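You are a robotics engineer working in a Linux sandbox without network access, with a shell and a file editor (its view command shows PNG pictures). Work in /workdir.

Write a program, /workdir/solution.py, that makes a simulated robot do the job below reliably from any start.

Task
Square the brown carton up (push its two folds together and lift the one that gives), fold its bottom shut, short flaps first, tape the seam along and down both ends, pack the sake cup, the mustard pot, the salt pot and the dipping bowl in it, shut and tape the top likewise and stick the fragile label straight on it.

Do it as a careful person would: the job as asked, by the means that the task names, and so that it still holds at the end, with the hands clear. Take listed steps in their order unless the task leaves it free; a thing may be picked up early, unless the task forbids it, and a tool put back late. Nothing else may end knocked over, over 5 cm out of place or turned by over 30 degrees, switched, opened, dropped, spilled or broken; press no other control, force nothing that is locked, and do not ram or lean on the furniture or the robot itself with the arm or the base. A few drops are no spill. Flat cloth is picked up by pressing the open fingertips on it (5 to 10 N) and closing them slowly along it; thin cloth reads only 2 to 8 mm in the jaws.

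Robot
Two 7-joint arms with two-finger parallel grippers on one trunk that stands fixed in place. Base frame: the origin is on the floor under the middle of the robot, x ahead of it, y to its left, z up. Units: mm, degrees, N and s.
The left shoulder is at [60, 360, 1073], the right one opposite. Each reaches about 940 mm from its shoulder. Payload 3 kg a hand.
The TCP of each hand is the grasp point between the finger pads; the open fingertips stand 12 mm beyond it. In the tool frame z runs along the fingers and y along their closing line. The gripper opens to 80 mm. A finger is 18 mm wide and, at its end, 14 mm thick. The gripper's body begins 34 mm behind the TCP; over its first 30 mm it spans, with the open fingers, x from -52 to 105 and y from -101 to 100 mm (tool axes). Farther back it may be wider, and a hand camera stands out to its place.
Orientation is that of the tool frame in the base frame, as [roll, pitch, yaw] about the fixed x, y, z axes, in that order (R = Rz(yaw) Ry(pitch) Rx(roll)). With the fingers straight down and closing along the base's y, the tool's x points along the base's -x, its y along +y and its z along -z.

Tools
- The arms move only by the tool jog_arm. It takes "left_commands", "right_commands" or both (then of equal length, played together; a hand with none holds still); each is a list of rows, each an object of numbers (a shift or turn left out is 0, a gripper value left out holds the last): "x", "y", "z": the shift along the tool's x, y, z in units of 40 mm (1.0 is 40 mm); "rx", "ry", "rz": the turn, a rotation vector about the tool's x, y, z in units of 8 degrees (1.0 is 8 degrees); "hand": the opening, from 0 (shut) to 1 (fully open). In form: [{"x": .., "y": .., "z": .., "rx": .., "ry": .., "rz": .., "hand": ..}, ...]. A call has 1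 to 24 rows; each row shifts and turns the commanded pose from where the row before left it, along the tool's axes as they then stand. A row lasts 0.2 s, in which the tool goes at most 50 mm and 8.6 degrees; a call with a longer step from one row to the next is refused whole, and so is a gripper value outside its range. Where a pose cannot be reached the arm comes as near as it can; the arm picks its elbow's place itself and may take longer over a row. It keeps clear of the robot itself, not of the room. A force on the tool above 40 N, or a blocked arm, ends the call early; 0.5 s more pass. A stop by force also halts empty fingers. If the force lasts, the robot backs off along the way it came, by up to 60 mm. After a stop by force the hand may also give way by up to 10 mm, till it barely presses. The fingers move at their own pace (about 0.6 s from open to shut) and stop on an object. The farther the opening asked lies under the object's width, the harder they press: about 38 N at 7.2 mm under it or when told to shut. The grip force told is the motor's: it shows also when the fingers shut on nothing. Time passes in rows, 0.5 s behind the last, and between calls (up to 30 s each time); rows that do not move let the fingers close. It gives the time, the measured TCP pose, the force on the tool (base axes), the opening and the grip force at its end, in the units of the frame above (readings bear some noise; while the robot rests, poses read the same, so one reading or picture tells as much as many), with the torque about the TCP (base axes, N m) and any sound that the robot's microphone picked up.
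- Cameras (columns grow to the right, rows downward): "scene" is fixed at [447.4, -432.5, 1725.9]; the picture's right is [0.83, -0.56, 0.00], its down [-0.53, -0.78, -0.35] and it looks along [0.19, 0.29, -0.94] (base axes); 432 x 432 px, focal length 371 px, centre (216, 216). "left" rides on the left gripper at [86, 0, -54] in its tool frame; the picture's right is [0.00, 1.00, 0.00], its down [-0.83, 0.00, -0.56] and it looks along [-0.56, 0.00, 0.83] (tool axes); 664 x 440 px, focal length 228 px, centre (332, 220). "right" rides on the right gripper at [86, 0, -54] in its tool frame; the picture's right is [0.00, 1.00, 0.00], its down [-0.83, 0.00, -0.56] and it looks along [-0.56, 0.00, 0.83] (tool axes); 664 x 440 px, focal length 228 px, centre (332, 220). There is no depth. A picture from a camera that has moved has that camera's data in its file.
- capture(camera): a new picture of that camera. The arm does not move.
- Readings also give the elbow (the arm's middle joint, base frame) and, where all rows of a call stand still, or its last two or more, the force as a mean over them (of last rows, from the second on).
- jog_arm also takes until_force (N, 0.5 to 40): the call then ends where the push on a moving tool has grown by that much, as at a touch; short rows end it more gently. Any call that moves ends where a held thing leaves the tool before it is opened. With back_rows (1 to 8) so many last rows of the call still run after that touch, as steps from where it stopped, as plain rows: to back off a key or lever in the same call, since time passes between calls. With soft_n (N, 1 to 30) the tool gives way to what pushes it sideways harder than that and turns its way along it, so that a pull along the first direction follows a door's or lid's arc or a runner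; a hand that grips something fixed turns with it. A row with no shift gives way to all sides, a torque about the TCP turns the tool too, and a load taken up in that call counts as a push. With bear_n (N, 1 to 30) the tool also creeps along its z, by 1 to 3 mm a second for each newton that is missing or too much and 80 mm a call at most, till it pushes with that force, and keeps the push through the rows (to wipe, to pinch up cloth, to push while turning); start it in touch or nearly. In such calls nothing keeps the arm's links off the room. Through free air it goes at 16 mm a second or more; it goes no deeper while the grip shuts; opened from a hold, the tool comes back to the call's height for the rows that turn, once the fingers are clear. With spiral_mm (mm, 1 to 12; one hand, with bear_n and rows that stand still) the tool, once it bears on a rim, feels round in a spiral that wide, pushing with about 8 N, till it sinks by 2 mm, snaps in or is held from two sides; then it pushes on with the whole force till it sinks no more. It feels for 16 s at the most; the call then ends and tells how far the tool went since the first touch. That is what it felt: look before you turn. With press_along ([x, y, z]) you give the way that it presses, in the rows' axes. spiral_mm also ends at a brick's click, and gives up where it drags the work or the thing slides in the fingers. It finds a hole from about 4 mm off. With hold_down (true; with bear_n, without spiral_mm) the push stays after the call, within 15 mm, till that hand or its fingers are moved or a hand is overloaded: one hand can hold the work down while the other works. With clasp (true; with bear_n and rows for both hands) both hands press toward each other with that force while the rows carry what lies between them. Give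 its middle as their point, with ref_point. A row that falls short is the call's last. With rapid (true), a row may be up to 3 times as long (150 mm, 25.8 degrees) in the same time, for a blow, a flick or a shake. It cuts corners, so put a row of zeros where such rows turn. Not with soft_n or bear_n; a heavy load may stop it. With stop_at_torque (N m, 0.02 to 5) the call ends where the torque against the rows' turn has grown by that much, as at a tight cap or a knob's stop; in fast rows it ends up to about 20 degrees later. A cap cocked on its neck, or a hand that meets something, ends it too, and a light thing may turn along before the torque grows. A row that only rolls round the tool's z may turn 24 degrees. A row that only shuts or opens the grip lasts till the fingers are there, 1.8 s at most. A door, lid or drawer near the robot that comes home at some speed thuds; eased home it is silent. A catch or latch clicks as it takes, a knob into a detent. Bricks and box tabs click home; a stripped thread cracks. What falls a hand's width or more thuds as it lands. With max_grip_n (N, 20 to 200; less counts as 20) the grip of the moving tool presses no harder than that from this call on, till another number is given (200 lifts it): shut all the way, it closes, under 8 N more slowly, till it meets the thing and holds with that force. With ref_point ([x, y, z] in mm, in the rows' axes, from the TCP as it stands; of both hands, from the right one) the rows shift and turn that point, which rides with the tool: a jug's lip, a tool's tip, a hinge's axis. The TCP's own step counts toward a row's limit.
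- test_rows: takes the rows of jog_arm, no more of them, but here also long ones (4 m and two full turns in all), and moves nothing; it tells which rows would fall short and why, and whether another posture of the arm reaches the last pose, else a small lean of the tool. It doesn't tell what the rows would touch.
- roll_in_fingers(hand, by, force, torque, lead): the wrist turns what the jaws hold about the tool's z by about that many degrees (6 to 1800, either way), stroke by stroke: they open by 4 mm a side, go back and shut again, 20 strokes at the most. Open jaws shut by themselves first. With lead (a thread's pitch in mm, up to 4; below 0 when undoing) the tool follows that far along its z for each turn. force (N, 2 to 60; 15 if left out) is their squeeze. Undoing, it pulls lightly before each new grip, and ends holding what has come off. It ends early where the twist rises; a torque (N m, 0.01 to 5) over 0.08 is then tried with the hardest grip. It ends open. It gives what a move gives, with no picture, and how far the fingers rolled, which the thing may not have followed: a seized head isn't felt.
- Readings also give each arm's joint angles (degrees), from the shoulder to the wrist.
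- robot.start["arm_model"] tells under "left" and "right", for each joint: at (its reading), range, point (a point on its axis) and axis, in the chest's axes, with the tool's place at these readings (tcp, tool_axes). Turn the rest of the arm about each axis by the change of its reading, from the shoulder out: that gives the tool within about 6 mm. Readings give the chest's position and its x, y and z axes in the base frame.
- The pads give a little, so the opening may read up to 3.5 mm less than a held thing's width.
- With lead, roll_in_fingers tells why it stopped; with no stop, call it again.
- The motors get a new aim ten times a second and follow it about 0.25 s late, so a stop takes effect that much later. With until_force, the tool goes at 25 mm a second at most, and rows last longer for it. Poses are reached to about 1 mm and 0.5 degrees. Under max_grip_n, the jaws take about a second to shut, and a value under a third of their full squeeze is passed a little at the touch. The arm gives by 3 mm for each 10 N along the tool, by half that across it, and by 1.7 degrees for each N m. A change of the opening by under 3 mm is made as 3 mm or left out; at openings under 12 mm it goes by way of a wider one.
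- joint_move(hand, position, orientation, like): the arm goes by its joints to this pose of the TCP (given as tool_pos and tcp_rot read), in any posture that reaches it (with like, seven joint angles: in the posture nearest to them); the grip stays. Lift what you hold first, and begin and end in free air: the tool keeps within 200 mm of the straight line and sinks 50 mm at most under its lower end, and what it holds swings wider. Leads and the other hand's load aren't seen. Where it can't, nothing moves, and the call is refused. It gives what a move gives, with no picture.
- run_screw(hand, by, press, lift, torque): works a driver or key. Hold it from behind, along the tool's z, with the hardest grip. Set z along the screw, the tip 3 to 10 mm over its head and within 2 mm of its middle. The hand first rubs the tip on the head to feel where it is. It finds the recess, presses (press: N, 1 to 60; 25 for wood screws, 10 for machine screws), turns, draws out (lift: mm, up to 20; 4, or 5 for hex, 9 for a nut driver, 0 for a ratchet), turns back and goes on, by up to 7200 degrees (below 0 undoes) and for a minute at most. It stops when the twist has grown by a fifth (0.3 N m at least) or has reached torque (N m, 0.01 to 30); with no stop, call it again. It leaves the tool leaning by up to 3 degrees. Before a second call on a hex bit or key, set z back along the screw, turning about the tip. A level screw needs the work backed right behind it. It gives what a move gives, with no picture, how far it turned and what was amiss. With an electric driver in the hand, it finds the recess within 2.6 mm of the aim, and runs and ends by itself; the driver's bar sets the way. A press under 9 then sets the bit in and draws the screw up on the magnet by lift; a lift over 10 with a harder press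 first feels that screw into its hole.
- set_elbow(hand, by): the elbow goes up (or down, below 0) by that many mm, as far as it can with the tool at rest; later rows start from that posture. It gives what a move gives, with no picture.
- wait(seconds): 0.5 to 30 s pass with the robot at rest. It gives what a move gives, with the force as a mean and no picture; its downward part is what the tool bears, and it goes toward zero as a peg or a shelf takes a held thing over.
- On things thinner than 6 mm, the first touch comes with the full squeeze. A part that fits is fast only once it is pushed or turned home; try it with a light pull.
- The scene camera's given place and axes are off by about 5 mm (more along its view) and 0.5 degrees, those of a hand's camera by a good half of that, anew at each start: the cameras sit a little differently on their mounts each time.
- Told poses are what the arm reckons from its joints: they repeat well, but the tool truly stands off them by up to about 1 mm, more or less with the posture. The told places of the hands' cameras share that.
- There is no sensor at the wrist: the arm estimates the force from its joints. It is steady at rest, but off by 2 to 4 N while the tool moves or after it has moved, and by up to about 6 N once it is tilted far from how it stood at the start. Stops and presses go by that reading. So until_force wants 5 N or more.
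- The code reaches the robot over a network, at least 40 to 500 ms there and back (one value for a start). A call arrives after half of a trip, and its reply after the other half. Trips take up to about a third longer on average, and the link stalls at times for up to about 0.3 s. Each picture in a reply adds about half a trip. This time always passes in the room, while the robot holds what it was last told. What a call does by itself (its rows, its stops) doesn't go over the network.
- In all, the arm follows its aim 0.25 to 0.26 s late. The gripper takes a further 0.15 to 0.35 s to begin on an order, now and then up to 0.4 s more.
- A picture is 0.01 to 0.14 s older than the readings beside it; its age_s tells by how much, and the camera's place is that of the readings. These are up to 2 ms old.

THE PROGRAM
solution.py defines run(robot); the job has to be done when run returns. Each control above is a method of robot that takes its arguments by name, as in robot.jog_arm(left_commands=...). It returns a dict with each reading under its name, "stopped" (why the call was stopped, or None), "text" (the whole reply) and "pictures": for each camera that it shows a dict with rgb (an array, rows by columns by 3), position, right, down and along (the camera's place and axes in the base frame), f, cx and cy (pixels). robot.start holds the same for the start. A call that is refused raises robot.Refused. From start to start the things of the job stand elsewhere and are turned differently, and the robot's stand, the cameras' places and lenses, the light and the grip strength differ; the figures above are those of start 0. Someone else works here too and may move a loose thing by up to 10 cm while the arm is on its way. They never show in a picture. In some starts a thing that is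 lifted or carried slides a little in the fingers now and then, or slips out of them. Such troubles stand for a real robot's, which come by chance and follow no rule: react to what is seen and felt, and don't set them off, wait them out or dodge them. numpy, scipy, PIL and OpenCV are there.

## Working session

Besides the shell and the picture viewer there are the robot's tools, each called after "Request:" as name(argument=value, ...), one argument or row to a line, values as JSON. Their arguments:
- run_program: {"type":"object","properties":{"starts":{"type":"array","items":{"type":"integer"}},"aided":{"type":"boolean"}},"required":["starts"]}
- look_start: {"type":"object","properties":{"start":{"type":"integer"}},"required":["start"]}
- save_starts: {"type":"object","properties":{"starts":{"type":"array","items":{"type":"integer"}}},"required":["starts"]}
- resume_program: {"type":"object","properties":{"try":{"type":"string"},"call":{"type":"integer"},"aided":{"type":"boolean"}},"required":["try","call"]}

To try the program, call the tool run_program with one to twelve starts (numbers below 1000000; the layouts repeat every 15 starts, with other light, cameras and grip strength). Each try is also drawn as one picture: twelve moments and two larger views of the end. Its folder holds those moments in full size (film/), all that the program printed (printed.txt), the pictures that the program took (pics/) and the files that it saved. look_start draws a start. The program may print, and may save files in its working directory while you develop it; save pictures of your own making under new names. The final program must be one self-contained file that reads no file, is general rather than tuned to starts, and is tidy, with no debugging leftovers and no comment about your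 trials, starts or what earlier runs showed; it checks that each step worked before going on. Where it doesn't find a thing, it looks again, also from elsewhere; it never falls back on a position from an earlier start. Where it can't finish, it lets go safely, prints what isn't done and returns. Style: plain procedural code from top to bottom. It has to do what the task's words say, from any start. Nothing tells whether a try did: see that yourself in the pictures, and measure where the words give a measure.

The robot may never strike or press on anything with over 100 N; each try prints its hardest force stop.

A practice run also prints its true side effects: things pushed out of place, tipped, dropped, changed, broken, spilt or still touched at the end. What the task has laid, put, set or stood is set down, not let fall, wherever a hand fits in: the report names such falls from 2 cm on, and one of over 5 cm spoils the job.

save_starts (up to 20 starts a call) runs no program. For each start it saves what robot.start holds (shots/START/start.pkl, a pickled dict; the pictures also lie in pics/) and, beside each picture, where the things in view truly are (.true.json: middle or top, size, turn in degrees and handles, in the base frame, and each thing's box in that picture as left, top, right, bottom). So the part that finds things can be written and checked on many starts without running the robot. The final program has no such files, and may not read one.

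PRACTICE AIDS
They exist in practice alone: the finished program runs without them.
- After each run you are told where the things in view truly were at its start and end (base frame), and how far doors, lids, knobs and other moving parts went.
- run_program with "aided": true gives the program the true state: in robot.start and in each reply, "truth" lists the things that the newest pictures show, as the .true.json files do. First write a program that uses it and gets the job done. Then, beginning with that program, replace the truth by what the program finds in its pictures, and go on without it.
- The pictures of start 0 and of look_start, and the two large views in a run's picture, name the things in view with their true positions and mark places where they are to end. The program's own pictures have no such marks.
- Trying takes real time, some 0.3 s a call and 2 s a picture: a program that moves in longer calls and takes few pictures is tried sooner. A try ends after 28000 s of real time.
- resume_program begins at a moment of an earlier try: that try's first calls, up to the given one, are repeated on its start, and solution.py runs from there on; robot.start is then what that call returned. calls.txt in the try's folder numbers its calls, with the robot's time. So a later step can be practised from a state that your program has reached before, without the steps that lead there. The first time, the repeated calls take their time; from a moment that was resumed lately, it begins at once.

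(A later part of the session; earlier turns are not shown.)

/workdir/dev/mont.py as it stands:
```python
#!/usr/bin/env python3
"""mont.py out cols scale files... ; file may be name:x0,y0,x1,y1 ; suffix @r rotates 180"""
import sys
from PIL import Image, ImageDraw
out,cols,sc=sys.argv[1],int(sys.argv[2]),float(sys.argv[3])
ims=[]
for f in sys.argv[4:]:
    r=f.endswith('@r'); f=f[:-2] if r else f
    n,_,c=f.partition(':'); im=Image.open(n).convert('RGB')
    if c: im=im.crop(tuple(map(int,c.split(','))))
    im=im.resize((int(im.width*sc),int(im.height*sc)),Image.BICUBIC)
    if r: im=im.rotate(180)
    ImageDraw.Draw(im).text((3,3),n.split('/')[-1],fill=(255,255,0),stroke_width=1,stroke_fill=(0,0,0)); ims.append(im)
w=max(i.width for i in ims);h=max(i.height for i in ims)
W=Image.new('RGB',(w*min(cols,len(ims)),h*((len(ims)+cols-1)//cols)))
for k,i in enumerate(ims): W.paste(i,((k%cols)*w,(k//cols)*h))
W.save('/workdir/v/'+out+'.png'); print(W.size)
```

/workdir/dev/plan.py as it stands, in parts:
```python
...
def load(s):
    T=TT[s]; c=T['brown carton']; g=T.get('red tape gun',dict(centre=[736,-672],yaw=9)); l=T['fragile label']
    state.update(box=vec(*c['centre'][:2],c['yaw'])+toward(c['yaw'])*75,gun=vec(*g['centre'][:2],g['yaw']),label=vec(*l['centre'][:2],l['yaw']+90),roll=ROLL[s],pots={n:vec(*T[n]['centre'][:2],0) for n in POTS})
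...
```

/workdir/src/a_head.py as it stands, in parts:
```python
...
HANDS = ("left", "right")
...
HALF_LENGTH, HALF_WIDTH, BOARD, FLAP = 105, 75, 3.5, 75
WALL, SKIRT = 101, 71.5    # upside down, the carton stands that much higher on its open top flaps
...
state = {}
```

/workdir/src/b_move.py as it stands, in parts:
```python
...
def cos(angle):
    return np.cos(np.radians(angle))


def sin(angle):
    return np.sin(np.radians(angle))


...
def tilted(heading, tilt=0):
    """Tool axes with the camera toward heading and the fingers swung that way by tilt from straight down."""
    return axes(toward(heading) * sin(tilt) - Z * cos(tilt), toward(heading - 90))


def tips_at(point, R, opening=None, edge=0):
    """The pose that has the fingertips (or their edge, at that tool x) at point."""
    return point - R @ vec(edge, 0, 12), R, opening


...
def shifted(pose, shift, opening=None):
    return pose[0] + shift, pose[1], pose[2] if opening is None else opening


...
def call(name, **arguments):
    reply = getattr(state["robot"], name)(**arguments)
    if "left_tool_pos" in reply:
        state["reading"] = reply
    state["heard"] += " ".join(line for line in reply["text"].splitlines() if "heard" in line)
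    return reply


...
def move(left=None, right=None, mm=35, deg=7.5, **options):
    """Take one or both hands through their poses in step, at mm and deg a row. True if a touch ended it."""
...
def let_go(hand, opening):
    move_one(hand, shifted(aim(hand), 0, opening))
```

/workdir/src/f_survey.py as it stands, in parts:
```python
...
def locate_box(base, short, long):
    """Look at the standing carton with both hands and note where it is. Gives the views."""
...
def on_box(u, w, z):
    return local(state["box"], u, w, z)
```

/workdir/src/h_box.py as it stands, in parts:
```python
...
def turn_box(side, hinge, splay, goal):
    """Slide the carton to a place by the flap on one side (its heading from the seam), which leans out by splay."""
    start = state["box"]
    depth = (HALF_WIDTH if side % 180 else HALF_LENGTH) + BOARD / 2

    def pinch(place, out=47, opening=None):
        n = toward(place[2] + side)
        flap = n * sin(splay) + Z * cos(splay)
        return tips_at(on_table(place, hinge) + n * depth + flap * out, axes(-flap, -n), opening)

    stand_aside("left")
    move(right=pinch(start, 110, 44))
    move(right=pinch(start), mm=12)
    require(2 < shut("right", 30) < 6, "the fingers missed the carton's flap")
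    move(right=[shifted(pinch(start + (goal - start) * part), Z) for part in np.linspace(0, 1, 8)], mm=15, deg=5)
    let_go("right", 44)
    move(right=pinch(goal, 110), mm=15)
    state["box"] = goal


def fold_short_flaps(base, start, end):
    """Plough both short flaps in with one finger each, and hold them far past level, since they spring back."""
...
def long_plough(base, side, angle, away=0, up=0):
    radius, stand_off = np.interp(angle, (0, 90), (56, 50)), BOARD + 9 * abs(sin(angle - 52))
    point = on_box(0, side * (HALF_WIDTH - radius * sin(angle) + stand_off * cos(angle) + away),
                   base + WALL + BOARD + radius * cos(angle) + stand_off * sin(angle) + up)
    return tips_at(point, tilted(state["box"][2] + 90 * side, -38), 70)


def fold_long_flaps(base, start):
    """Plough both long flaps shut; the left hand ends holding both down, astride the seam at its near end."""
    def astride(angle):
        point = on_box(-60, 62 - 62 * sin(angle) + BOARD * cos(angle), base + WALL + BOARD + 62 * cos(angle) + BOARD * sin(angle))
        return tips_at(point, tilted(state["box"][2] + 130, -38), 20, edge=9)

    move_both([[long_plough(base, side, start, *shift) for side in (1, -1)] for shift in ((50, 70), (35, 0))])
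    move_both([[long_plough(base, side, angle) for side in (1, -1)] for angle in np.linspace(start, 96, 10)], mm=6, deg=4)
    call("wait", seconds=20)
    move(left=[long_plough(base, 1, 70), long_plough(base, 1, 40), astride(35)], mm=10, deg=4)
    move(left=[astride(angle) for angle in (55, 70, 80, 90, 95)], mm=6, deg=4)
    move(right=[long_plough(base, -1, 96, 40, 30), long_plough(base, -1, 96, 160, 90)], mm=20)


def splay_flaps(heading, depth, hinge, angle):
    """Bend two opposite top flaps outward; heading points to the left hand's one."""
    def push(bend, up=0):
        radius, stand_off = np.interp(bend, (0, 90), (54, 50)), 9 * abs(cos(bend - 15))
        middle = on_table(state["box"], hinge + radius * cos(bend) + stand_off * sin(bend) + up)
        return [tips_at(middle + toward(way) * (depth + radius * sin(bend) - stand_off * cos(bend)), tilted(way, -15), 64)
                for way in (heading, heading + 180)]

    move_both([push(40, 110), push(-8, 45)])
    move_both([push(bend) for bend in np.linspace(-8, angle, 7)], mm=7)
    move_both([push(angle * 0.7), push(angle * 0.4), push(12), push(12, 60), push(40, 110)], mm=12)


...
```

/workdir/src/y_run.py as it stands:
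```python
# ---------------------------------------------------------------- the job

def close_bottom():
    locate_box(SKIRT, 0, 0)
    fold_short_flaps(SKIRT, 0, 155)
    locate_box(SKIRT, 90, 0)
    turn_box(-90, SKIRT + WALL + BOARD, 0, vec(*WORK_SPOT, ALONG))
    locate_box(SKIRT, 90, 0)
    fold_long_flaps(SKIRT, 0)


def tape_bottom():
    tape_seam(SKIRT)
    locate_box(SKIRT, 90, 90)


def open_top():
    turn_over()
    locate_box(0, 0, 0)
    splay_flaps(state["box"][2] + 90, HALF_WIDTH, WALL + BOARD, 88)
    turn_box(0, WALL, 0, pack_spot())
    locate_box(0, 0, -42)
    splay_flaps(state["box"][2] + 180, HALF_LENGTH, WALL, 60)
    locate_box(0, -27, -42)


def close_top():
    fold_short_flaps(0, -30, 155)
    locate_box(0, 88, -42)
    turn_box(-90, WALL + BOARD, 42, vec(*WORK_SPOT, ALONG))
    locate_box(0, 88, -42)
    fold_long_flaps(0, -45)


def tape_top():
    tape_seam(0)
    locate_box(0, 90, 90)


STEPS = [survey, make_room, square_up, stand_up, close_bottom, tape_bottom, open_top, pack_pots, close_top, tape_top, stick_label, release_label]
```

```bash
cd /workdir; ls runs | tail -8; C=1 N=70 W=170 dev/lg 049 '== close_top'; cd dev; ./jq 049 315 330; cat lg; ls ../runs/049_start13/pics | tail -22
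```

```text
042_start13
043_start13
044_start13
045_start13
046_start13
047_start4
048_start4
049_start13
== close_top 315
317 fold_short_flaps:13 L[1,-1,4]w80 R[-2,0,4]w80 C[601,-258,792]/84/90 lt=56 rt=50 bowl[622,-334,765] must[653,-185,769]
318 fold_short_flaps:13 L[-4,-8,2]w80 R[1,9,10]w80 lt=138 rt=134 bowl[622,-335,765]
319 fold_short_flaps:14 L[-3,-8,2]w80 R[0,9,10]w80 C[601,-259,792]/84/90 bowl[622,-335,765]t1 cup[631,-262,764] salt[690,-269,763]
320 fold_short_flaps:15 L[0,-2,0]w80 R[-2,-1,0]w80 lt=84 rt=81 bowl[621,-336,765] must[654,-186,769]
find_box [] -> (([ 676. , -267. , -96.4]), (0.5964701847218056)) true [ 677.5 -264.5 -96. ]
327 turn_box:13 R[0,-1,-2]w3 ft=-42 bowl[622,-336,765]
328 turn_box:14 R[-3,-1,-3]w3 right hand out of reach, row 7 (row 7: joint 3, 6 at its end (1 is at the shoulder); short by 4. C[600,-263,794]/102/91 ft=-41 bowl[644,-329
run:1233 close_top:1161 turn_box:858 move:182 require:114
329 run:13 cap left bowl[644,-330,766]t1
316 fold_short_flaps [-125, -55, 141, 77, 65, 62, -10] [-29, 29, 14, 111, 25, 48, -28]
317 fold_short_flaps [-124, -64, 142, 62, 66, 62, 0] [-23, 29, 17, 114, 27, 42, -22]
318 fold_short_flaps [-124, -69, 143, 61, 68, 59, -2] [-23, 36, 17, 113, 27, 37, -26]
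319 fold_short_flaps [-124, -69, 143, 61, 68, 59, -2] [-23, 36, 17, 113, 27, 37, -26]
320 fold_short_flaps [-121, -56, 135, 63, 64, 71, 4] [-24, 18, 16, 112, 25, 54, -18]
321 locate_box [-95, -34, 122, 88, 34, 68, -38] [-26, -5, 16, 124, 10, 59, -75]
324 stand_aside [-57, -29, 43, 140, 22, 64, -28] [-26, -5, 16, 124, 10, 59, -75]
325 turn_box [-57, -29, 43, 140, 22, 64, -28] [-83, -13, 110, 161, 30, -23, 96]
326 turn_box [-57, -29, 43, 140, 22, 64, -28] [-117, -23, 136, 154, 12, -28, 111]
327 turn_box [-57, -29, 43, 140, 22, 64, -28] [-117, -23, 136, 154, 12, -28, 111]
328 turn_box [-57, -29, 43, 140, 22, 64, -28] [-157, -17, 164, 154, -13, -33, 100]
#!/usr/bin/env python3
# lg run [from-pattern] [to-pattern]: compact log, only changed truth
import sys,glob,re,os
a=sys.argv[1:]+[None]*2; d=sorted(glob.glob(f'/workdir/runs/{a[0]}' if '_' in a[0] else f'/workdir/runs/{a[0]}*'))[-1]; on=a[1] is None; last={}; n=0
for l in open(d+'/log.txt'):
    l=l.rstrip(); on=on or bool(re.search(a[1],l))
    l=re.sub(r'stopped in row (\d+) \(.*as was asked; the commanded pose now lies on the row.s \w*',r'TOUCH\1',l); l=re.sub(r'; the commanded pose is now the \w+ ?o?n?e?|\(the readings are from after the stop\)|approached as far as the arm can: ','',l)
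    o=[];ch=False
    for t in l.split():
        m=re.match(r'(C\[|\w\w=)',t)
        if m:
            if last.get(m[1])==t: continue
            last[m[1]]=t; ch=True
        elif re.match(r'[a-z]{3,4}\[',t): ch=True
        o.append(t)
    l=' '.join(o)
    if not on: continue
    if not ch and (' cap ' in l or re.search(r'stand_aside|locate_box:|search_pots:',l)) and 'stop' not in l and 'reach' not in l: continue
    if os.environ.get('C') and not ch and re.match(r'\d',l) and not re.search('stop|reach|heard|TOUCH',l): continue
    print(l[:int(os.environ.get('W',150))]); n+=1
    if n>=int(os.environ.get('N',70)) or (a[2] and re.search(a[2],l)): break
337_left.json
337_left.png
341_left.json
341_left.png
346_right.json
346_right.png
358_right.json
358_right.png
361_left.json
361_left.png
362_right.json
362_right.png
369_left.json
369_left.png
370_right.json
370_right.png
377_left.json
377_left.png
378_right.json
378_right.png
379_scene.json
379_scene.png
```

```bash
cd /workdir; P=runs/049_start13/pics; python3 dev/mont.py a 2 1 $P/361_left.png $P/362_right.png $P/369_left.png $P/370_right.png; cat dev/kin.py
```

```text
(1328, 880)
import numpy as np, pickle
from lib0 import *
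AM=pickle.load(open('/workdir/shots/0/start.pkl','rb'))['arm_model']
CH=A(0,0,1073.2)
def rod(k,a):
    K=np.array([[0,-k[2],k[1]],[k[2],0,-k[0]],[-k[1],k[0],0]]); return np.eye(3)+np.sin(a)*K+(1-np.cos(a))*K@K
M={h:dict(at=np.array(m['at']),pt=np.array(m['point'])+CH,ax=np.array([unit(a) for a in m['axis']]),tcp=np.array(m['tcp'])+CH,R=np.array(m['tool_axes']).T,lim=np.array(m['range'])) for h,m in AM.items()}
def fk(h,q):
    m=M[h]; R=np.eye(3); t=np.zeros(3); P=[];K=[]
    for i in range(7):
        P.append(R@m['pt'][i]+t); K.append(R@m['ax'][i])
        Q=rod(m['ax'][i],np.radians(q[i]-m['at'][i])); t=t+R@(m['pt'][i]-Q@m['pt'][i]); R=R@Q
    return R@m['tcp']+t,R@m['R'],np.array(P),np.array(K)
HOME=A(10,10,0,110,0,60,0)
def ik(h,p,R,q=None,it=60,pull=0.0):
    q=HOME.copy() if q is None else np.array(q,float); lim=M[h]['lim']
    for i in range(it):
        pp,RR,P,K=fk(h,q)
        e=np.r_[(p-pp)/300,Rot.from_matrix(R@RR.T).as_rotvec()]
        if np.linalg.norm(e)<1e-3: break
        J=np.vstack([np.cross(K,pp-P).T/300,K.T]); W=np.ones(7)
        for _ in range(2):
            Jw=J*W; dq=np.degrees(Jw.T@np.linalg.solve(Jw@Jw.T+1e-3*np.eye(6),e))
            bad=((q<=lim[:,0]+1e-6)&(dq<0))|((q>=lim[:,1]-1e-6)&(dq>0))
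            if not bad.any(): break
            W[bad]=0
        dq*=min(1,20/max(abs(dq).max(),1e-9)); q=np.clip(q+dq,lim[:,0],lim[:,1])
    return q,np.linalg.norm(e)*300
def margin(h,q):
    l=M[h]['lim'].copy(); l[3,0]=27
    return min((q-l[:,0]).min(),(l[:,1]-q).min())
def track(h,poses,q=None):
    q=HOME.copy() if q is None else q; out=[]
    cur=fk(h,q)[:2]
    for b in poses:
        worst=0;mg=99
        for p,R,_ in interp(cur,b,nsteps(cur,b,40,8)):
            q,e=ik(h,p,R,q); worst=max(worst,e); mg=min(mg,margin(h,q))
        out.append((q,worst,mg)); cur=b
    return out
if __name__=='__main__':
    print(fk('right',[59,37,-27,118,-29,6,69])[0],fk('left',[35,58,-32,69,-1,59,93])[0])
    # top taping: travel direction angle td, box centre, grip tilt g
    def gunpose(roller,t,up,lam,g,ga=-60):
        f=-up*cs(lam)-t*sn(lam); b=-t*cs(lam)+up*sn(lam); n=np.cross(f,b)
        R=frame(-n*cs(g)+f*sn(g),y=b)
        return roller+f*(ga-143)+b*33,R
    for g in (0,30,50):
      for c in (A(680,-100,840),A(680,-280,840)):
        for td in (180,150,120,90,60):
            t=rot(Z,td)@X
            P=[gunpose(c-t*117+Z*40,t,Z,10,g),gunpose(c-t*117-Z*50,t,Z,10,g),gunpose(c-t*105+Z*12,t,Z,15,g),gunpose(c+t*105+Z*12,t,Z,50,g),gunpose(c+t*117-Z*60,t,Z,50,g)]
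            o=track('right',P)
            print(g,c[1],td,' | '.join(f"{e:.0f}/{m:.0f}" for q,e,m in o),o[1][0].round(),o[4][0].round(),P[4][0].round())
```

View /workdir/v/a.png

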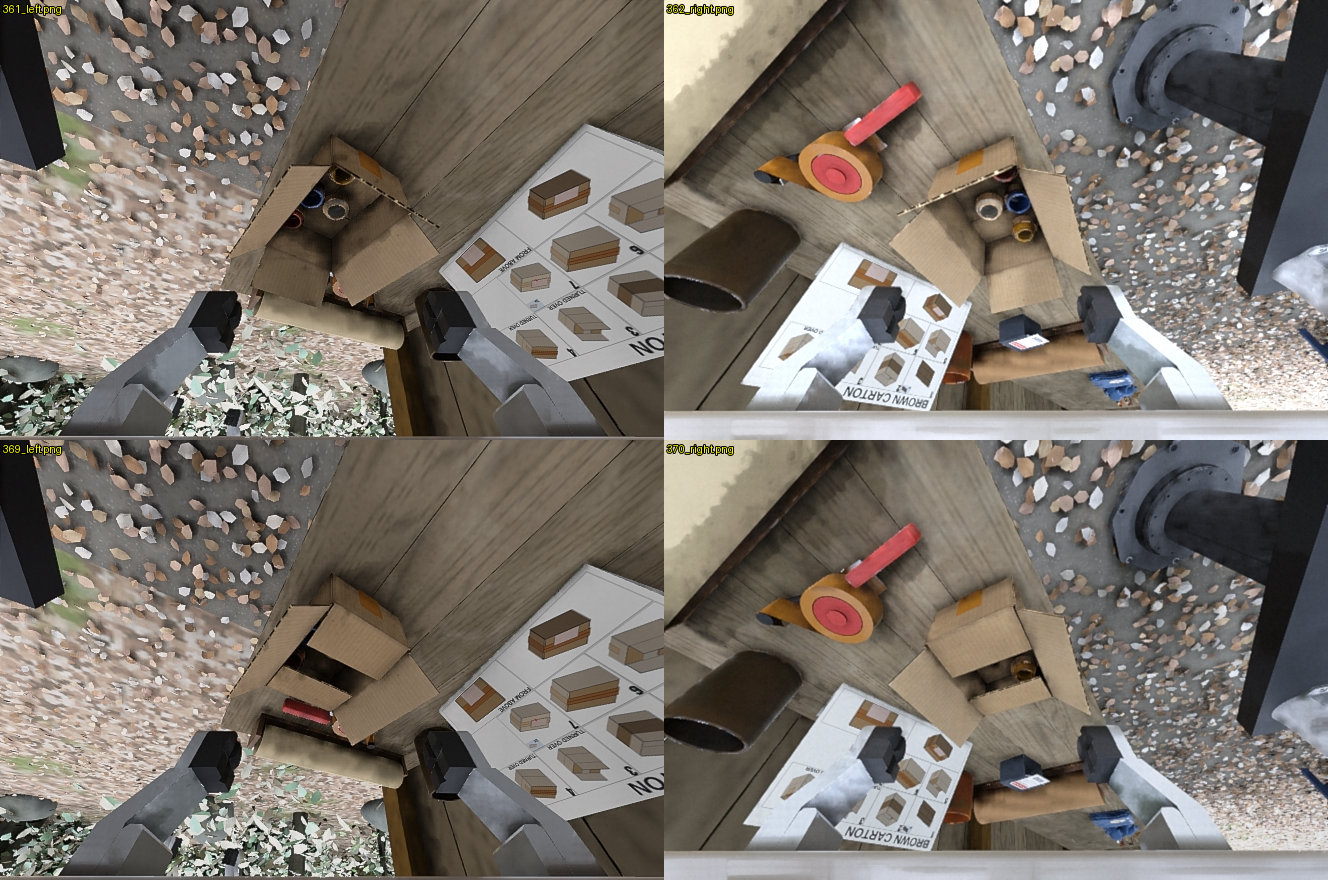

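```bash
cd /workdir; python3 - <<'E'
import re
p='src/h_box.py'; s=open(p).read()
s=s.replace("move(right=pinch(start, 110, 44))","move(right=pinch(start, 110, 80))").replace("""    let_go("right", 44)
    move(right=pinch(goal, 110), mm=15)""","""    let_go("right", 80)
    move(right=pinch(goal, 110), mm=15)""")
open(p,'w').write(s)
p='src/y_run.py'; s=open(p).read()
s=s.replace("turn_box(-90, WALL + BOARD, 42,","turn_box(-90, WALL + BOARD, 22,")
open(p,'w').write(s)
E
cd dev; ./build from=049:close_top; cat watch
```

```text
resume 049_start13 call 315
built 1239
find_box find_flat find_gun find_pot find_label feel_table pick_pot
```

Request:
resume_program(
  try="049_start13",
  call=315,
  aided=true,
)

```text
start 13: the program ran to its end; ended at 1051 s after 23 calls; force stops 1, the hardest at 46 N; side effects: pk carton back top is still touched; pk carton front top is still touched; picture: runs/050_start13/film.png
truly, at the start (base frame, mm): brown carton middle [731.0, -73.0, 742.0], turned -93.0 degrees; sake cup middle [625.0, 235.0, 760.0], turned 134.0 degrees; brown carton inside top [686.0, -71.0, 818.0], turned -93.0 degrees; mustard pot middle [718.0, 243.0, 761.0], turned -49.0 degrees; salt pot middle [894.0, 91.0, 759.0], turned -24.0 degrees; dipping bowl middle [649.0, 121.0, 757.0], turned 172.0 degrees; fragile label middle [862.0, 282.0, 815.0], turned -81.0 degrees; brown carton back bottom flap middle [634.0, -218.0, 751.0], turned to 0.0 degrees (shut 90.0, open 0.0); brown carton front bottom flap middle [642.0, -68.0, 742.0], turned to 0.0 degrees (shut 90.0, open 0.0); brown carton left bottom flap middle [648.0, -39.0, 748.0], turned to 0.0 degrees (shut 90.0, open 0.0); brown carton back wall middle [723.0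, -223.0, 751.0], turned to 178.0 degrees (shut 90.0, open 0.0); brown carton left wall middle [733.0, -43.0, 748.0], turned to 2.0 degrees (shut 90.0, open 0.0); brown carton back top flap middle [811.0, -228.0, 751.0], turned to 0.0 degrees (shut 90.0, open 0.0); label feeder middle [887.0, 286.0, 777.0], turned -81.0 degrees; brown carton left top flap middle [817.0, -48.0, 748.0], turned to 0.0 degrees (shut 90.0, open 0.0); brown carton front top flap middle [820.0, -78.0, 742.0], turned to 0.0 degrees (shut 90.0, open 0.0)
truly, at the end (base frame, mm): brown carton middle [647.0, -253.0, 792.0], turned 160.0 degrees; sake cup middle [657.0, -221.0, 764.0], turned 24.0 degrees; salt pot middle [684.0, -168.0, 763.0], turned -70.0 degrees; dipping bowl middle [728.0, -249.0, 765.0], turned 81.0 degrees; fragile label middle [862.0, 282.0, 815.0], turned -81.0 degrees; brown carton front top flap middle [653.0, -236.0, 877.0], turned to 27.2 degrees (shut 90.0, open 0.0); brown carton back top flap middle [693.0, -120.0, 879.0], turned to 20.9 degrees (shut 90.0, open 0.0); brown carton left top flap middle [737.0, -203.0, 843.0], turned to 84.6 degrees (shut 90.0, open 0.0); brown carton right top flap middle [608.0, -157.0, 844.0], turned to 83.0 degrees (shut 90.0, open 0.0); brown carton back wall middle [698.0, -108.0, 792.0], turned to 90.5 degrees (shut 90.0, open 0.0); brown carton front bottom flap middle [660.0, -217.0, 742.0], turned to 90.0 degrees (shut 90.0, open 0.0); brown carton right wall middle [572.0, -144.0, 792.0], turned to 89.5 degrees (shut 90.0, open 0.0); brown carton back bottom flap middle [685.0, -144.0, 742.0], turned to 90.0 degrees (shut 90.0, open 0.0); brown carton left bottom flap middle [737.0, -203.0, 745.0], turned to 89.7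 degrees (shut 90.0, open 0.0); red tape gun middle [823.0, -478.0, 769.0], turned 1.0 degrees; carton leaflet middle [1106.0, -112.0, 873.0], turned -75.0 degrees
truly, parts that move: brown carton back bottom flap turns from 90 (shut) to 0 (open) degrees: 0 at the start, 0 to 90.2 on the way, 90 at the end; brown carton front bottom flap turns from 90 (shut) to 0 (open) degrees: 0 at the start, 0 to 90.2 on the way, 90 at the end; brown carton left bottom flap turns from 90 (shut) to 0 (open) degrees: 0 at the start, 0 to 89.9 on the way, 89.7 at the end; brown carton back wall turns from 90 (shut) to 0 (open) degrees: 178 at the start, 90.5 to 178 on the way, 90.5 at the end; brown carton left wall turns from 90 (shut) to 0 (open) degrees: 2 at the start, 2 to 89.5 on the way, 89.5 at the end; brown carton back top flap turns from 90 (shut) to 0 (open) degrees: 0 at the start, -39.4 to 20.9 on the way, 20.9 at the end; brown carton left top flap turns from 90 (shut) to 0 (open) degrees: 0 at the start, -27.6 to 138 on the way, 84.6 at the end; brown carton front top flap turns from 90 (shut) to 0 (open) degrees: 0 at the start, -55.2 to 27.2 on the way, 27.2 at the end
FAILED in close_top 335 RuntimeError('stopped in row 24 (right hand): the force on the tool passed its limit at 46 N (the readings are from after the stop); the commanded pose is now the measured one')
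```

```bash
cd /workdir; ls runs | tail -2; N=70 W=170 dev/lg 050 '== close_top'; cd dev; ./jq 050 325 335; cd ..; P=runs/050_start13/pics; ls $P | grep png | tail -4; python3 dev/mont.py a 2 1 $(ls $P/*.png | tail -5 | head -4)
```

```text
049_start13
050_start13
== close_top 315
316 fold_short_flaps:12 L[0,-2,-1]w80 R[-1,-2,-2]w80 C[598,-259,792]/84/90 bt=-39 ft=-43 lt=-28 lw=88 rt=-24 bowl[619,-335,765] labe[862,282,815]/-81 must[650,-185,769] g
317 fold_short_flaps:13 L[1,-1,3]w80 R[-3,-1,4]w80 C[598,-258,792]/85/90 lt=55 rt=50 bowl[621,-334,765] must[648,-183,769] cup[631,-260,764] salt[689,-267,763]
318 fold_short_flaps:13 L[-1,-8,1]w80 R[1,11,9]w80 C[598,-260,792]/85/90 lt=138 rt=134 bowl[620,-335,765] must[648,-185,769] cup[630,-261,764] salt[689,-269,763]
319 fold_short_flaps:14 L[-1,-8,1]w80 R[0,11,9]w80 bowl[620,-336,765]t1 cup[630,-262,764]
320 fold_short_flaps:15 L[-1,-1,-2]w80 R[-2,-1,-1]w80 lt=84 rt=81 bowl[620,-336,765]
find_box [] -> (([ 675. , -265.5, -94.9]), (0.5829278751912975)) true [ 675. -264. -95.]
325 turn_box:11 R[0,-1,0]w80
326 turn_box:12 R[0,-1,0]w80
327 turn_box:13 R[0,-2,2]w3 C[601,-260,792]/85/90 ft=-23 bowl[623,-336,765] must[651,-185,769] cup[633,-262,764] salt[692,-269,763]
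328 turn_box:14 R[-2,-2,-1]w3 C[646,-253,792]/159/90 bowl[725,-252,765] must[587,-184,769] cup[656,-222,764] salt[679,-167,763]
329 turn_box:15 R[-3,-1,-1]w80 C[646,-253,792]/160/90 ft=-32 bowl[726,-252,765]
330 turn_box:16 R[-1,-3,-2]w80
find_box [] -> (([ 672.1, -180.4, -19.8]), (0.6659559862181663)) true [ 670. -180. -20.]
334 fold_long_flaps:6 L[-2,-2,-1]w69 R[-2,-2,-2]w70
335 fold_long_flaps:7 L[1,3,0]w69 R[-5,-6,3]w70 stopped in row 24 (right hand): the force on the tool passed its limit at 46 N ; the command C[647,-253,792]/160/90 bt=20 
run:1233 close_top:1163 fold_long_flaps:896 move_both:781 move:182 require:114
336 run:13 cap left ft=27
337 run:13 cap right leaf[1106,-112,873]/-75
338 run:13 cap scene bt=21
325 turn_box [-58, -30, 44, 139, 22, 65, -28] [-41, -5, 53, 149, -10, 13, 117]
326 turn_box [-58, -30, 44, 139, 22, 65, -28] [-120, -14, 136, 145, 16, 5, 98]
327 turn_box [-58, -30, 44, 139, 22, 65, -28] [-120, -14, 135, 145, 16, 5, 98]
328 turn_box [-58, -30, 44, 139, 22, 65, -28] [-135, -24, 139, 122, 57, 44, -16]
329 turn_box [-58, -30, 44, 139, 22, 65, -28] [-135, -24, 139, 122, 57, 44, -17]
330 turn_box [-58, -30, 44, 139, 22, 65, -28] [-128, -17, 128, 124, 49, 48, -12]
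331 locate_box [-24, 24, 67, 103, -23, 61, -10] [-124, 12, 126, 126, -3, 57, -56]
334 fold_long_flaps [-15, 75, 65, 69, -27, 60, -79] [-136, -29, 128, 126, 79, 60, -132]
335 fold_long_flaps [-4, 74, 64, 64, -26, 58, -73] [-128, -30, 130, 120, 82, 56, -122]
382_right.png
385_left.png
386_right.png
387_scene.png
(1328, 880)
```

View /workdir/v/a.png

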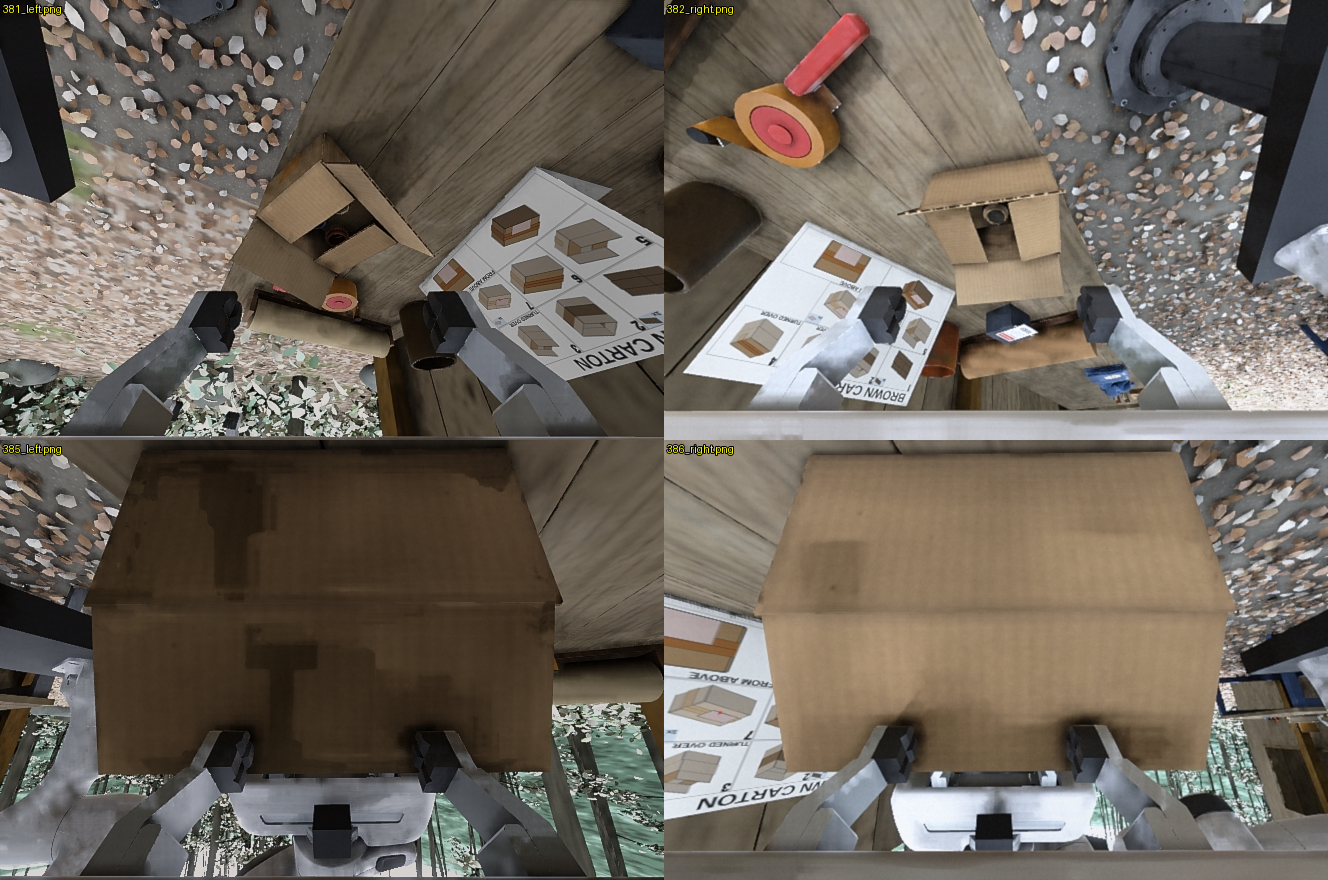

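```bash
cd /workdir; python3 - <<'E'
p='src/h_box.py'; s=open(p).read()
a=s.index("def fold_long_flaps"); b=s.index("def splay_flaps")
s=s[:a]+'''def fold_long_flaps(base, start, hands):
    """Plough the long flaps on these hands' sides shut, and hold them there."""
    sides = {hand: 1 if hand == "left" else -1 for hand in hands}
    move(**{hand: [long_plough(base, side, start, 50, 80), long_plough(base, side, start, 35)] for hand, side in sides.items()})
    move(**{hand: [long_plough(base, side, angle) for angle in np.linspace(start, 96, 10)] for hand, side in sides.items()}, mm=6, deg=4)


def fold_long_flaps_over_pots():
    """Over the pots the short flaps can't be overbent. They would jam the first long flap unless they are held down."""
    press = tips_at(on_box(0, 55, WALL - 5), tilted(state["box"][2] + 90), 72)
    move([shifted(press, Z * 110), shifted(press, Z * 40)], long_plough(0, -1, -45, 50, 80))
    move(left=press, mm=6)
    fold_long_flaps(0, -45, ["right"])
    move(left=shifted(press, Z * 90), mm=15)
    fold_long_flaps(0, -60, ["left"])


def hold_seam(base):
    """The left hand takes over both long flaps, astride the seam at its near end."""
    def astride(angle):
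        point = on_box(-60, 62 - 62 * sin(angle) + BOARD * cos(angle), base + WALL + BOARD + 62 * cos(angle) + BOARD * sin(angle))
        return tips_at(point, tilted(state["box"][2] + 130, -38), 20, edge=9)

    call("wait", seconds=15)
    move(left=[long_plough(base, 1, 70), long_plough(base, 1, 40), astride(35)], mm=10, deg=4)
    move(left=[astride(angle) for angle in (55, 70, 80, 90, 95)], mm=6, deg=4)
    move(right=[long_plough(base, -1, 96, 40, 30), long_plough(base, -1, 96, 160, 90)], mm=20)


'''+s[b:]
open(p,'w').write(s)
p='src/y_run.py'; s=open(p).read()
s=s.replace("    fold_long_flaps(SKIRT, 0)\n","    fold_long_flaps(SKIRT, 0, HANDS)\n    hold_seam(SKIRT)\n")
s=s.replace("    fold_long_flaps(0, -45)\n","    fold_long_flaps_over_pots()\n    hold_seam(0)\n")
s=s.replace("fold_short_flaps(0, -30, 155)\n    locate_box(0, 88, -42)","fold_short_flaps(0, -30, 135)\n    locate_box(0, 77, -42)").replace("locate_box(0, 88, -42)","locate_box(0, 77, -36)")
open(p,'w').write(s)
E
cd dev; ./build from=049:close_top
```

```text
resume 049_start13 call 315
built 1256
```

Request:
resume_program(
  try="049_start13",
  call=315,
  aided=true,
)

```text
start 13: the program ran to its end; ended at 1176 s after 61 calls; force stops 0; side effects: none; picture: runs/051_start13/film.png
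truly, at the start (base frame, mm): brown carton middle [731.0, -73.0, 742.0], turned -93.0 degrees; sake cup middle [625.0, 235.0, 760.0], turned 134.0 degrees; brown carton inside top [686.0, -71.0, 818.0], turned -93.0 degrees; mustard pot middle [718.0, 243.0, 761.0], turned -49.0 degrees; salt pot middle [894.0, 91.0, 759.0], turned -24.0 degrees; dipping bowl middle [649.0, 121.0, 757.0], turned 172.0 degrees; fragile label middle [862.0, 282.0, 815.0], turned -81.0 degrees; brown carton back bottom flap middle [634.0, -218.0, 751.0], turned to 0.0 degrees (shut 90.0, open 0.0); brown carton front bottom flap middle [642.0, -68.0, 742.0], turned to 0.0 degrees (shut 90.0, open 0.0); brown carton left bottom flap middle [648.0, -39.0, 748.0], turned to 0.0 degrees (shut 90.0, open 0.0); brown carton back wall middle [723.0, -223.0, 751.0], turned to 178.0 degrees (shut 90.0, open 0.0); brown carton left wall middle [733.0, -43.0, 748.0], turned to 2.0 degrees (shut 90.0, open 0.0); brown carton back top flap middle [811.0, -228.0, 751.0], turned to 0.0 degrees (shut 90.0, open 0.0); label feeder middle [887.0, 286.0, 777.0], turned -81.0 degrees; brown carton left top flap middle [817.0, -48.0, 748.0], turned to 0.0 degrees (shut 90.0, open 0.0); brown carton front top flap middle [820.0, -78.0, 742.0], turned to 0.0 degrees (shut 90.0, open 0.0)
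truly, at the end (base frame, mm): brown carton middle [653.0, -253.0, 792.0], turned 160.0 degrees; fragile label middle [862.0, 282.0, 815.0], turned -81.0 degrees; brown carton back top flap middle [688.0, -143.0, 844.0], turned to 89.0 degrees (shut 90.0, open 0.0); brown carton back wall middle [701.0, -107.0, 792.0], turned to 92.5 degrees (shut 90.0, open 0.0); brown carton right top flap middle [613.0, -155.0, 839.0], turned to 89.7 degrees (shut 90.0, open 0.0); brown carton left top flap middle [741.0, -205.0, 839.0], turned to 89.7 degrees (shut 90.0, open 0.0); brown carton front top flap middle [667.0, -217.0, 844.0], turned to 89.1 degrees (shut 90.0, open 0.0); brown carton right wall middle [577.0, -143.0, 792.0], turned to 87.5 degrees (shut 90.0, open 0.0); brown carton back bottom flap middle [688.0, -143.0, 742.0], turned to 90.0 degrees (shut 90.0, open 0.0); brown carton left wall middle [777.0, -217.0, 792.0], turned to 87.5 degrees (shut 90.0, open 0.0); red tape gun middle [823.0, -481.0, 769.0], turned 1.0 degrees; carton leaflet middle [1106.0, -112.0, 873.0], turned -75.0 degrees; scrap crock middle [1170.0, -450.0, 824.0], turned -90.0 degrees; label feeder middle [887.0, 286.0, 777.0], turned -81.0 degrees
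truly, parts that move: brown carton back bottom flap turns from 90 (shut) to 0 (open) degrees: 0 at the start, 0 to 90.1 on the way, 90 at the end; brown carton front bottom flap turns from 90 (shut) to 0 (open) degrees: 0 at the start, 0 to 90.1 on the way, 90 at the end; brown carton left bottom flap turns from 90 (shut) to 0 (open) degrees: 0 at the start, 0 to 89.8 on the way, 89.7 at the end; brown carton back wall turns from 90 (shut) to 0 (open) degrees: 178 at the start, 92.5 to 178 on the way, 92.5 at the end; brown carton left wall turns from 90 (shut) to 0 (open) degrees: 2 at the start, 2 to 87.5 on the way, 87.5 at the end; brown carton back top flap turns from 90 (shut) to 0 (open) degrees: 0 at the start, -39.2 to 89 on the way, 89 at the end; brown carton left top flap turns from 90 (shut) to 0 (open) degrees: 0 at the start, -27.5 to 127.8 on the way, 89.7 at the end; brown carton front top flap turns from 90 (shut) to 0 (open) degrees: 0 at the start, -42.8 to 90 on the way, 89.1 at the end
FAILED in tape_top 373 RuntimeError("the tape wasn't cut")
```

```bash
cd /workdir; N=70 W=130 dev/lg 051 'fold_long_flaps_over'; P=runs/051_start13/pics; python3 dev/mont.py a 2 1.2 $(ls $P/*.png | tail -3 | head -2)
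```

```text
334 fold_long_flaps_over_pots:3 L[0,-2,1]w73 R[-3,-1,-3]w70 leaf[1106,-112,873]/-75
335 fold_long_flaps_over_pots:4 L[0,0,2]w73 lt=88 rt=88
336 fold_long_flaps:3 R[-2,-2,-2]w70
337 fold_long_flaps:4 R[-4,-3,1]w70 C[650,-251,792]/161/90 ft=46 lt=89 bowl[728,-248,765] salt[680,-165,763]
338 fold_long_flaps:4 R[-2,-2,5]w70 ft=90 lt=90 rt=90 bowl[729,-248,765]
339 fold_long_flaps_over_pots:6 L[-1,-1,1]w73
340 fold_long_flaps:3 L[0,0,-2]w69 C[649,-251,792]/161/90 bowl[728,-248,765] feed[887,286,777]/-81
341 fold_long_flaps:4 L[0,1,1]w69 bt=22
342 fold_long_flaps:4 L[-1,-4,4]w69 bt=79
343 hold_seam:6 L[-1,-4,2]w69 R[-2,-2,4]w70 bt=80
344 hold_seam:7 L[-2,-4,-1]w20 bt=47
345 hold_seam:8 L[0,-5,2]w20 bt=86
346 hold_seam:9 R[-2,-1,-2]w70 C[649,-252,792]/161/90 bt=85 ft=85 bowl[728,-249,765] salt[680,-166,763]
== tape_top 346
347 take_gun:3 R[0,-1,1]w80 croc[1170,-450,824]/-90
find_gun [] -> [ 822.9 -479.4 0.8]
349 take_gun:8 R[-1,-1,1]w56
350 take_gun:9 R[-2,-1,-1]w56
351 take_gun:9 R[-2,-2,-1]w22 gun[823,-480,769]/1
352 tape_seam:9 R[0,-1,-4]w22 gun[823,-481,919]/1
353 tape_seam:10 R[-4,-2,-9]w22 gun[800,-387,1024]/-19t90
354 tape_seam:10 R[-5,-2,-9]w22 gun[835,-240,949]/-18t90
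355 tape_seam:13 R[-1,-3,-8]w22 heard: rip gun[818,-233,951]/-20t90
356 tape_seam:14 R[-3,-2,-10]w22 heard: rip C[649,-252,792]/160/90 gun[816,-234,995]/-23t90
357 tape_seam:15 R[-1,-4,-2]w22 heard: rip C[648,-251,792]/160/90 bt=87 ft=89 bowl[727,-249,765] gun[777,-220,1009]/-19t90 salt[68
358 tape_seam:17 R[-5,-3,-2]w22 heard: rip, rip, rip bt=89 gun[683,-186,1008]/-19t90
359 tape_seam:21 L[-1,-1,-1]w20
360 tape_seam:22 L[0,-2,0]w70
361 tape_seam:23 L[1,-1,-1]w70
362 tape_seam:24 R[-4,-2,-3]w22 heard: rip, rip, rip gun[495,-120,982]/-19t90
363 tape_seam:24 R[-5,-2,-3]w22 gun[486,-117,979]/-19t90
364 tape_seam:25 R[-6,-3,-9]w22 C[651,-253,792]/160/90 bowl[730,-250,765] gun[443,-102,932]/-20t90 salt[682,-167,763]
365 tape_seam:26 R[-5,-3,-9]w22 C[653,-253,792]/160/90 bowl[732,-251,765] gun[443,-102,880]/-20t90 salt[685,-167,763]
366 tape_seam:27 R[-6,-1,-9]w22 bowl[732,-252,765] gun[512,-126,939]/-20t90 salt[686,-168,763]
367 tape_seam:28 R[-6,-3,-8]w22 gun[477,-114,942]/-19t90
368 tape_seam:31 R[-4,0,-8]w22 heard: snap gun[737,-441,1040]/-49t56
369 tape_seam:31 R[0,0,-4]w22 gun[823,-480,781]/1
370 lay_gun:1 R[0,-1,-3]w22 TOUCH8 gun[823,-481,769]/1
371 lay_gun:2 R[-1,-2,0]w56
372 lay_gun:3 R[0,0,0]w56
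373 tape_seam:35 L[-3,-1,-1]w70 R[0,-1,0]w56
run:1250 tape_top:1184 tape_seam:1032 require:114
(1592, 528)
```

View /workdir/runs/051_start13/film.png

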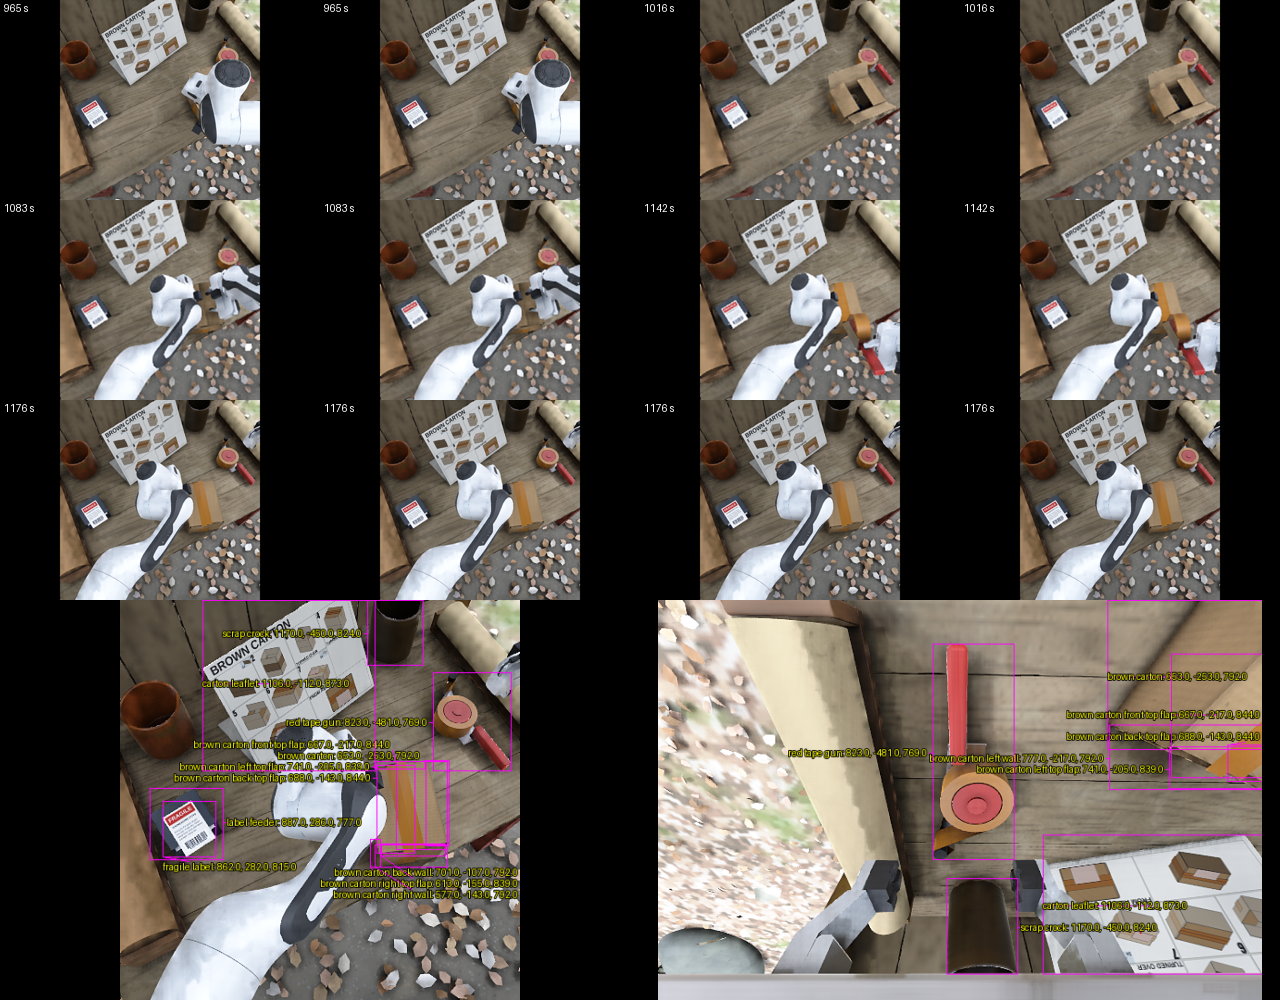

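```bash
cd /workdir; python3 - <<'E'
import pickle,glob
for r in ('044','045','046','049','051'):
    d=glob.glob(f'runs/{r}*')[0]
    try:
        T=pickle.load(open(d+'/dev.pkl','rb'))['T']
    except Exception as e: print(r,e); continue
    print(r,[(k[13:],t['centre'][2],t.get('now')) for k,t in T.items() if 'flap' in k and ('back' in k or 'left' in k)],T['brown carton']['centre'],T['brown carton'].get('size'))
print(pickle.load(open('runs/051_start13/at_tape_top.pkl','rb'))['table'],pickle.load(open('runs/051_start13/at_tape_top.pkl','rb'))['box'])
E
N=40 W=130 dev/lg 045 'fold_long_flaps' 'tape_seam:3'; cd dev; ./jq 051 335 346
```

```text
044 [('left bottom flap', 975.0, 90.0), ('back bottom flap', 904.0, 90.3), ('left top flap', 1001.0, 0.0), ('back top flap', 892.0, 1.2)] [668.0, -258.0, 905.0] [210.0, 101.0, 4.0]
045 [('left bottom flap', 746.0, 89.9), ('back bottom flap', 742.0, 90.2), ('left top flap', 873.0, -27.9), ('back top flap', 873.0, -38.8)] [597.0, -259.0, 792.0] [210.0, 101.0, 4.0]
046 [('left top flap', 873.0, -27.5), ('back top flap', 873.0, -39.2), ('left bottom flap', 746.0, 89.9), ('back bottom flap', 742.0, 90.2)] [600.0, -259.0, 792.0] [210.0, 101.0, 4.0]
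049 [('left top flap', 844.0, 83.5), ('back top flap', 872.0, -39.2), ('left bottom flap', 746.0, 89.7), ('back bottom flap', 742.0, 90.0)] [600.0, -263.0, 794.0] [210.0, 101.0, 4.0]
051 [('left top flap', 839.0, 89.7), ('left bottom flap', 745.0, 89.7), ('back top flap', 844.0, 89.0), ('back bottom flap', 742.0, 90.0)] [653.0, -253.0, 792.0] [210.0, 101.0, 4.0]
740.55 [ 672.375      -179.          -19.53945577]
335 fold_long_flaps_over_pots [18, 72, 46, 46, -45, 74, -59] [-132, -15, 122, 127, 65, 58, -122]
336 fold_long_flaps [18, 72, 46, 46, -45, 74, -59] [-138, -27, 130, 126, 78, 59, -132]
337 fold_long_flaps [18, 72, 45, 46, -45, 74, -59] [-132, -30, 135, 119, 82, 53, -122]
338 fold_long_flaps [18, 72, 45, 46, -45, 74, -59] [-132, -36, 138, 116, 87, 53, -124]
339 fold_long_flaps_over_pots [19, 67, 46, 43, -42, 82, -61] [-132, -36, 138, 116, 87, 53, -124]
340 fold_long_flaps [-16, 77, 66, 69, -29, 60, -79] [-132, -36, 137, 116, 87, 53, -124]
341 fold_long_flaps [-6, 74, 66, 66, -28, 57, -72] [-132, -36, 137, 116, 87, 53, -124]
342 fold_long_flaps [-1, 80, 65, 62, -30, 55, -72] [-132, -36, 137, 116, 87, 53, -124]
343 hold_seam [-1, 80, 65, 62, -30, 55, -72] [-132, -36, 137, 116, 87, 53, -124]
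344 hold_seam [-5, 51, 48, 102, -37, 12, -14] [-132, -36, 137, 116, 87, 53, -124]
345 hold_seam [3, 56, 41, 98, -38, 8, -12] [-132, -36, 137, 116, 87, 53, -124]
346 hold_seam [3, 55, 41, 98, -38, 8, -12] [-134, -18, 122, 127, 67, 60, -126]
```

```bash
cd /workdir; grep -l tape_seam runs/04*/log.txt; N=40 W=130 dev/lg 044 'fold_long_flaps' 'tape_seam:3'
```

```text
runs/044_start13/log.txt
runs/045_start13/log.txt
75 fold_long_flaps:6 L[-1,0,-3]w70 R[-1,-2,-1]w70
76 fold_long_flaps:7 L[-2,3,5]w70 R[-2,-4,4]w70 C[641,-250,866]/-20/90
77 fold_long_flaps:8 L[-2,2,4]w70 R[-3,-5,4]w70
78 fold_long_flaps:9 L[-2,-2,-1]w20 C[641,-249,866]/-20/90 bb=53
79 fold_long_flaps:10 L[-4,2,6]w20
80 fold_long_flaps:11 R[-3,-3,-2]w70 C[641,-250,866]/-20/90
== tape_bottom 80
81 take_gun:3 R[0,-1,1]w80
find_gun [] -> [ 821.2 -479.4 0.8]
83 take_gun:8 R[0,0,2]w56
84 take_gun:9 R[-1,0,1]w56
85 take_gun:9 R[0,0,-3]w22
86 tape_seam:9 R[1,-1,-4]w22 gun[820,-479,921]/1
87 tape_seam:10 R[-5,-2,-9]w22 gun[793,-385,1096]/-14t91
88 tape_seam:10 R[-4,-3,-9]w22 gun[830,-240,1022]/-19t90
89 tape_seam:13 R[0,-4,-9]w22 heard: rip gun[816,-235,1023]/-20t90
90 tape_seam:14 R[-2,-4,-6]w22 heard: rip gun[814,-234,1067]/-21t90
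91 tape_seam:15 R[-4,-4,-7]w22 gun[781,-221,1080]/-20t90
92 tape_seam:16 R[-4,-4,-9]w22 heard: snap, rip gun[680,-183,1081]/-20t90
93 tape_seam:20 L[-1,-3,-2]w20 gun[680,-183,1080]/-20t90
94 tape_seam:21 L[0,0,-2]w70
95 tape_seam:22 L[0,-2,8]w70 gun[680,-184,1080]/-20t90
96 tape_seam:23 R[-5,-3,-4]w22 heard: rip, rip, rip gun[492,-114,1055]/-21t90
97 tape_seam:23 R[-5,-2,-8]w22 gun[484,-111,1050]/-21t90
98 tape_seam:24 R[-4,-3,-8]w22 gun[441,-95,1003]/-20t90
99 tape_seam:25 R[-10,0,-8]w22 heard: rip, rip C[642,-250,866]/-20/90 gun[441,-95,948]/-20t90
100 tape_seam:26 R[-9,-2,-8]w22 heard: snap C[643,-250,866]/-20/90 lw=88 gun[509,-120,1006]/-20t90
101 tape_seam:27 R[-5,-3,-8]w22 gun[477,-108,1010]/-20t90
102 tape_seam:30 R[-4,-3,-8]w22 gun[719,-429,1088]/-51t60
```

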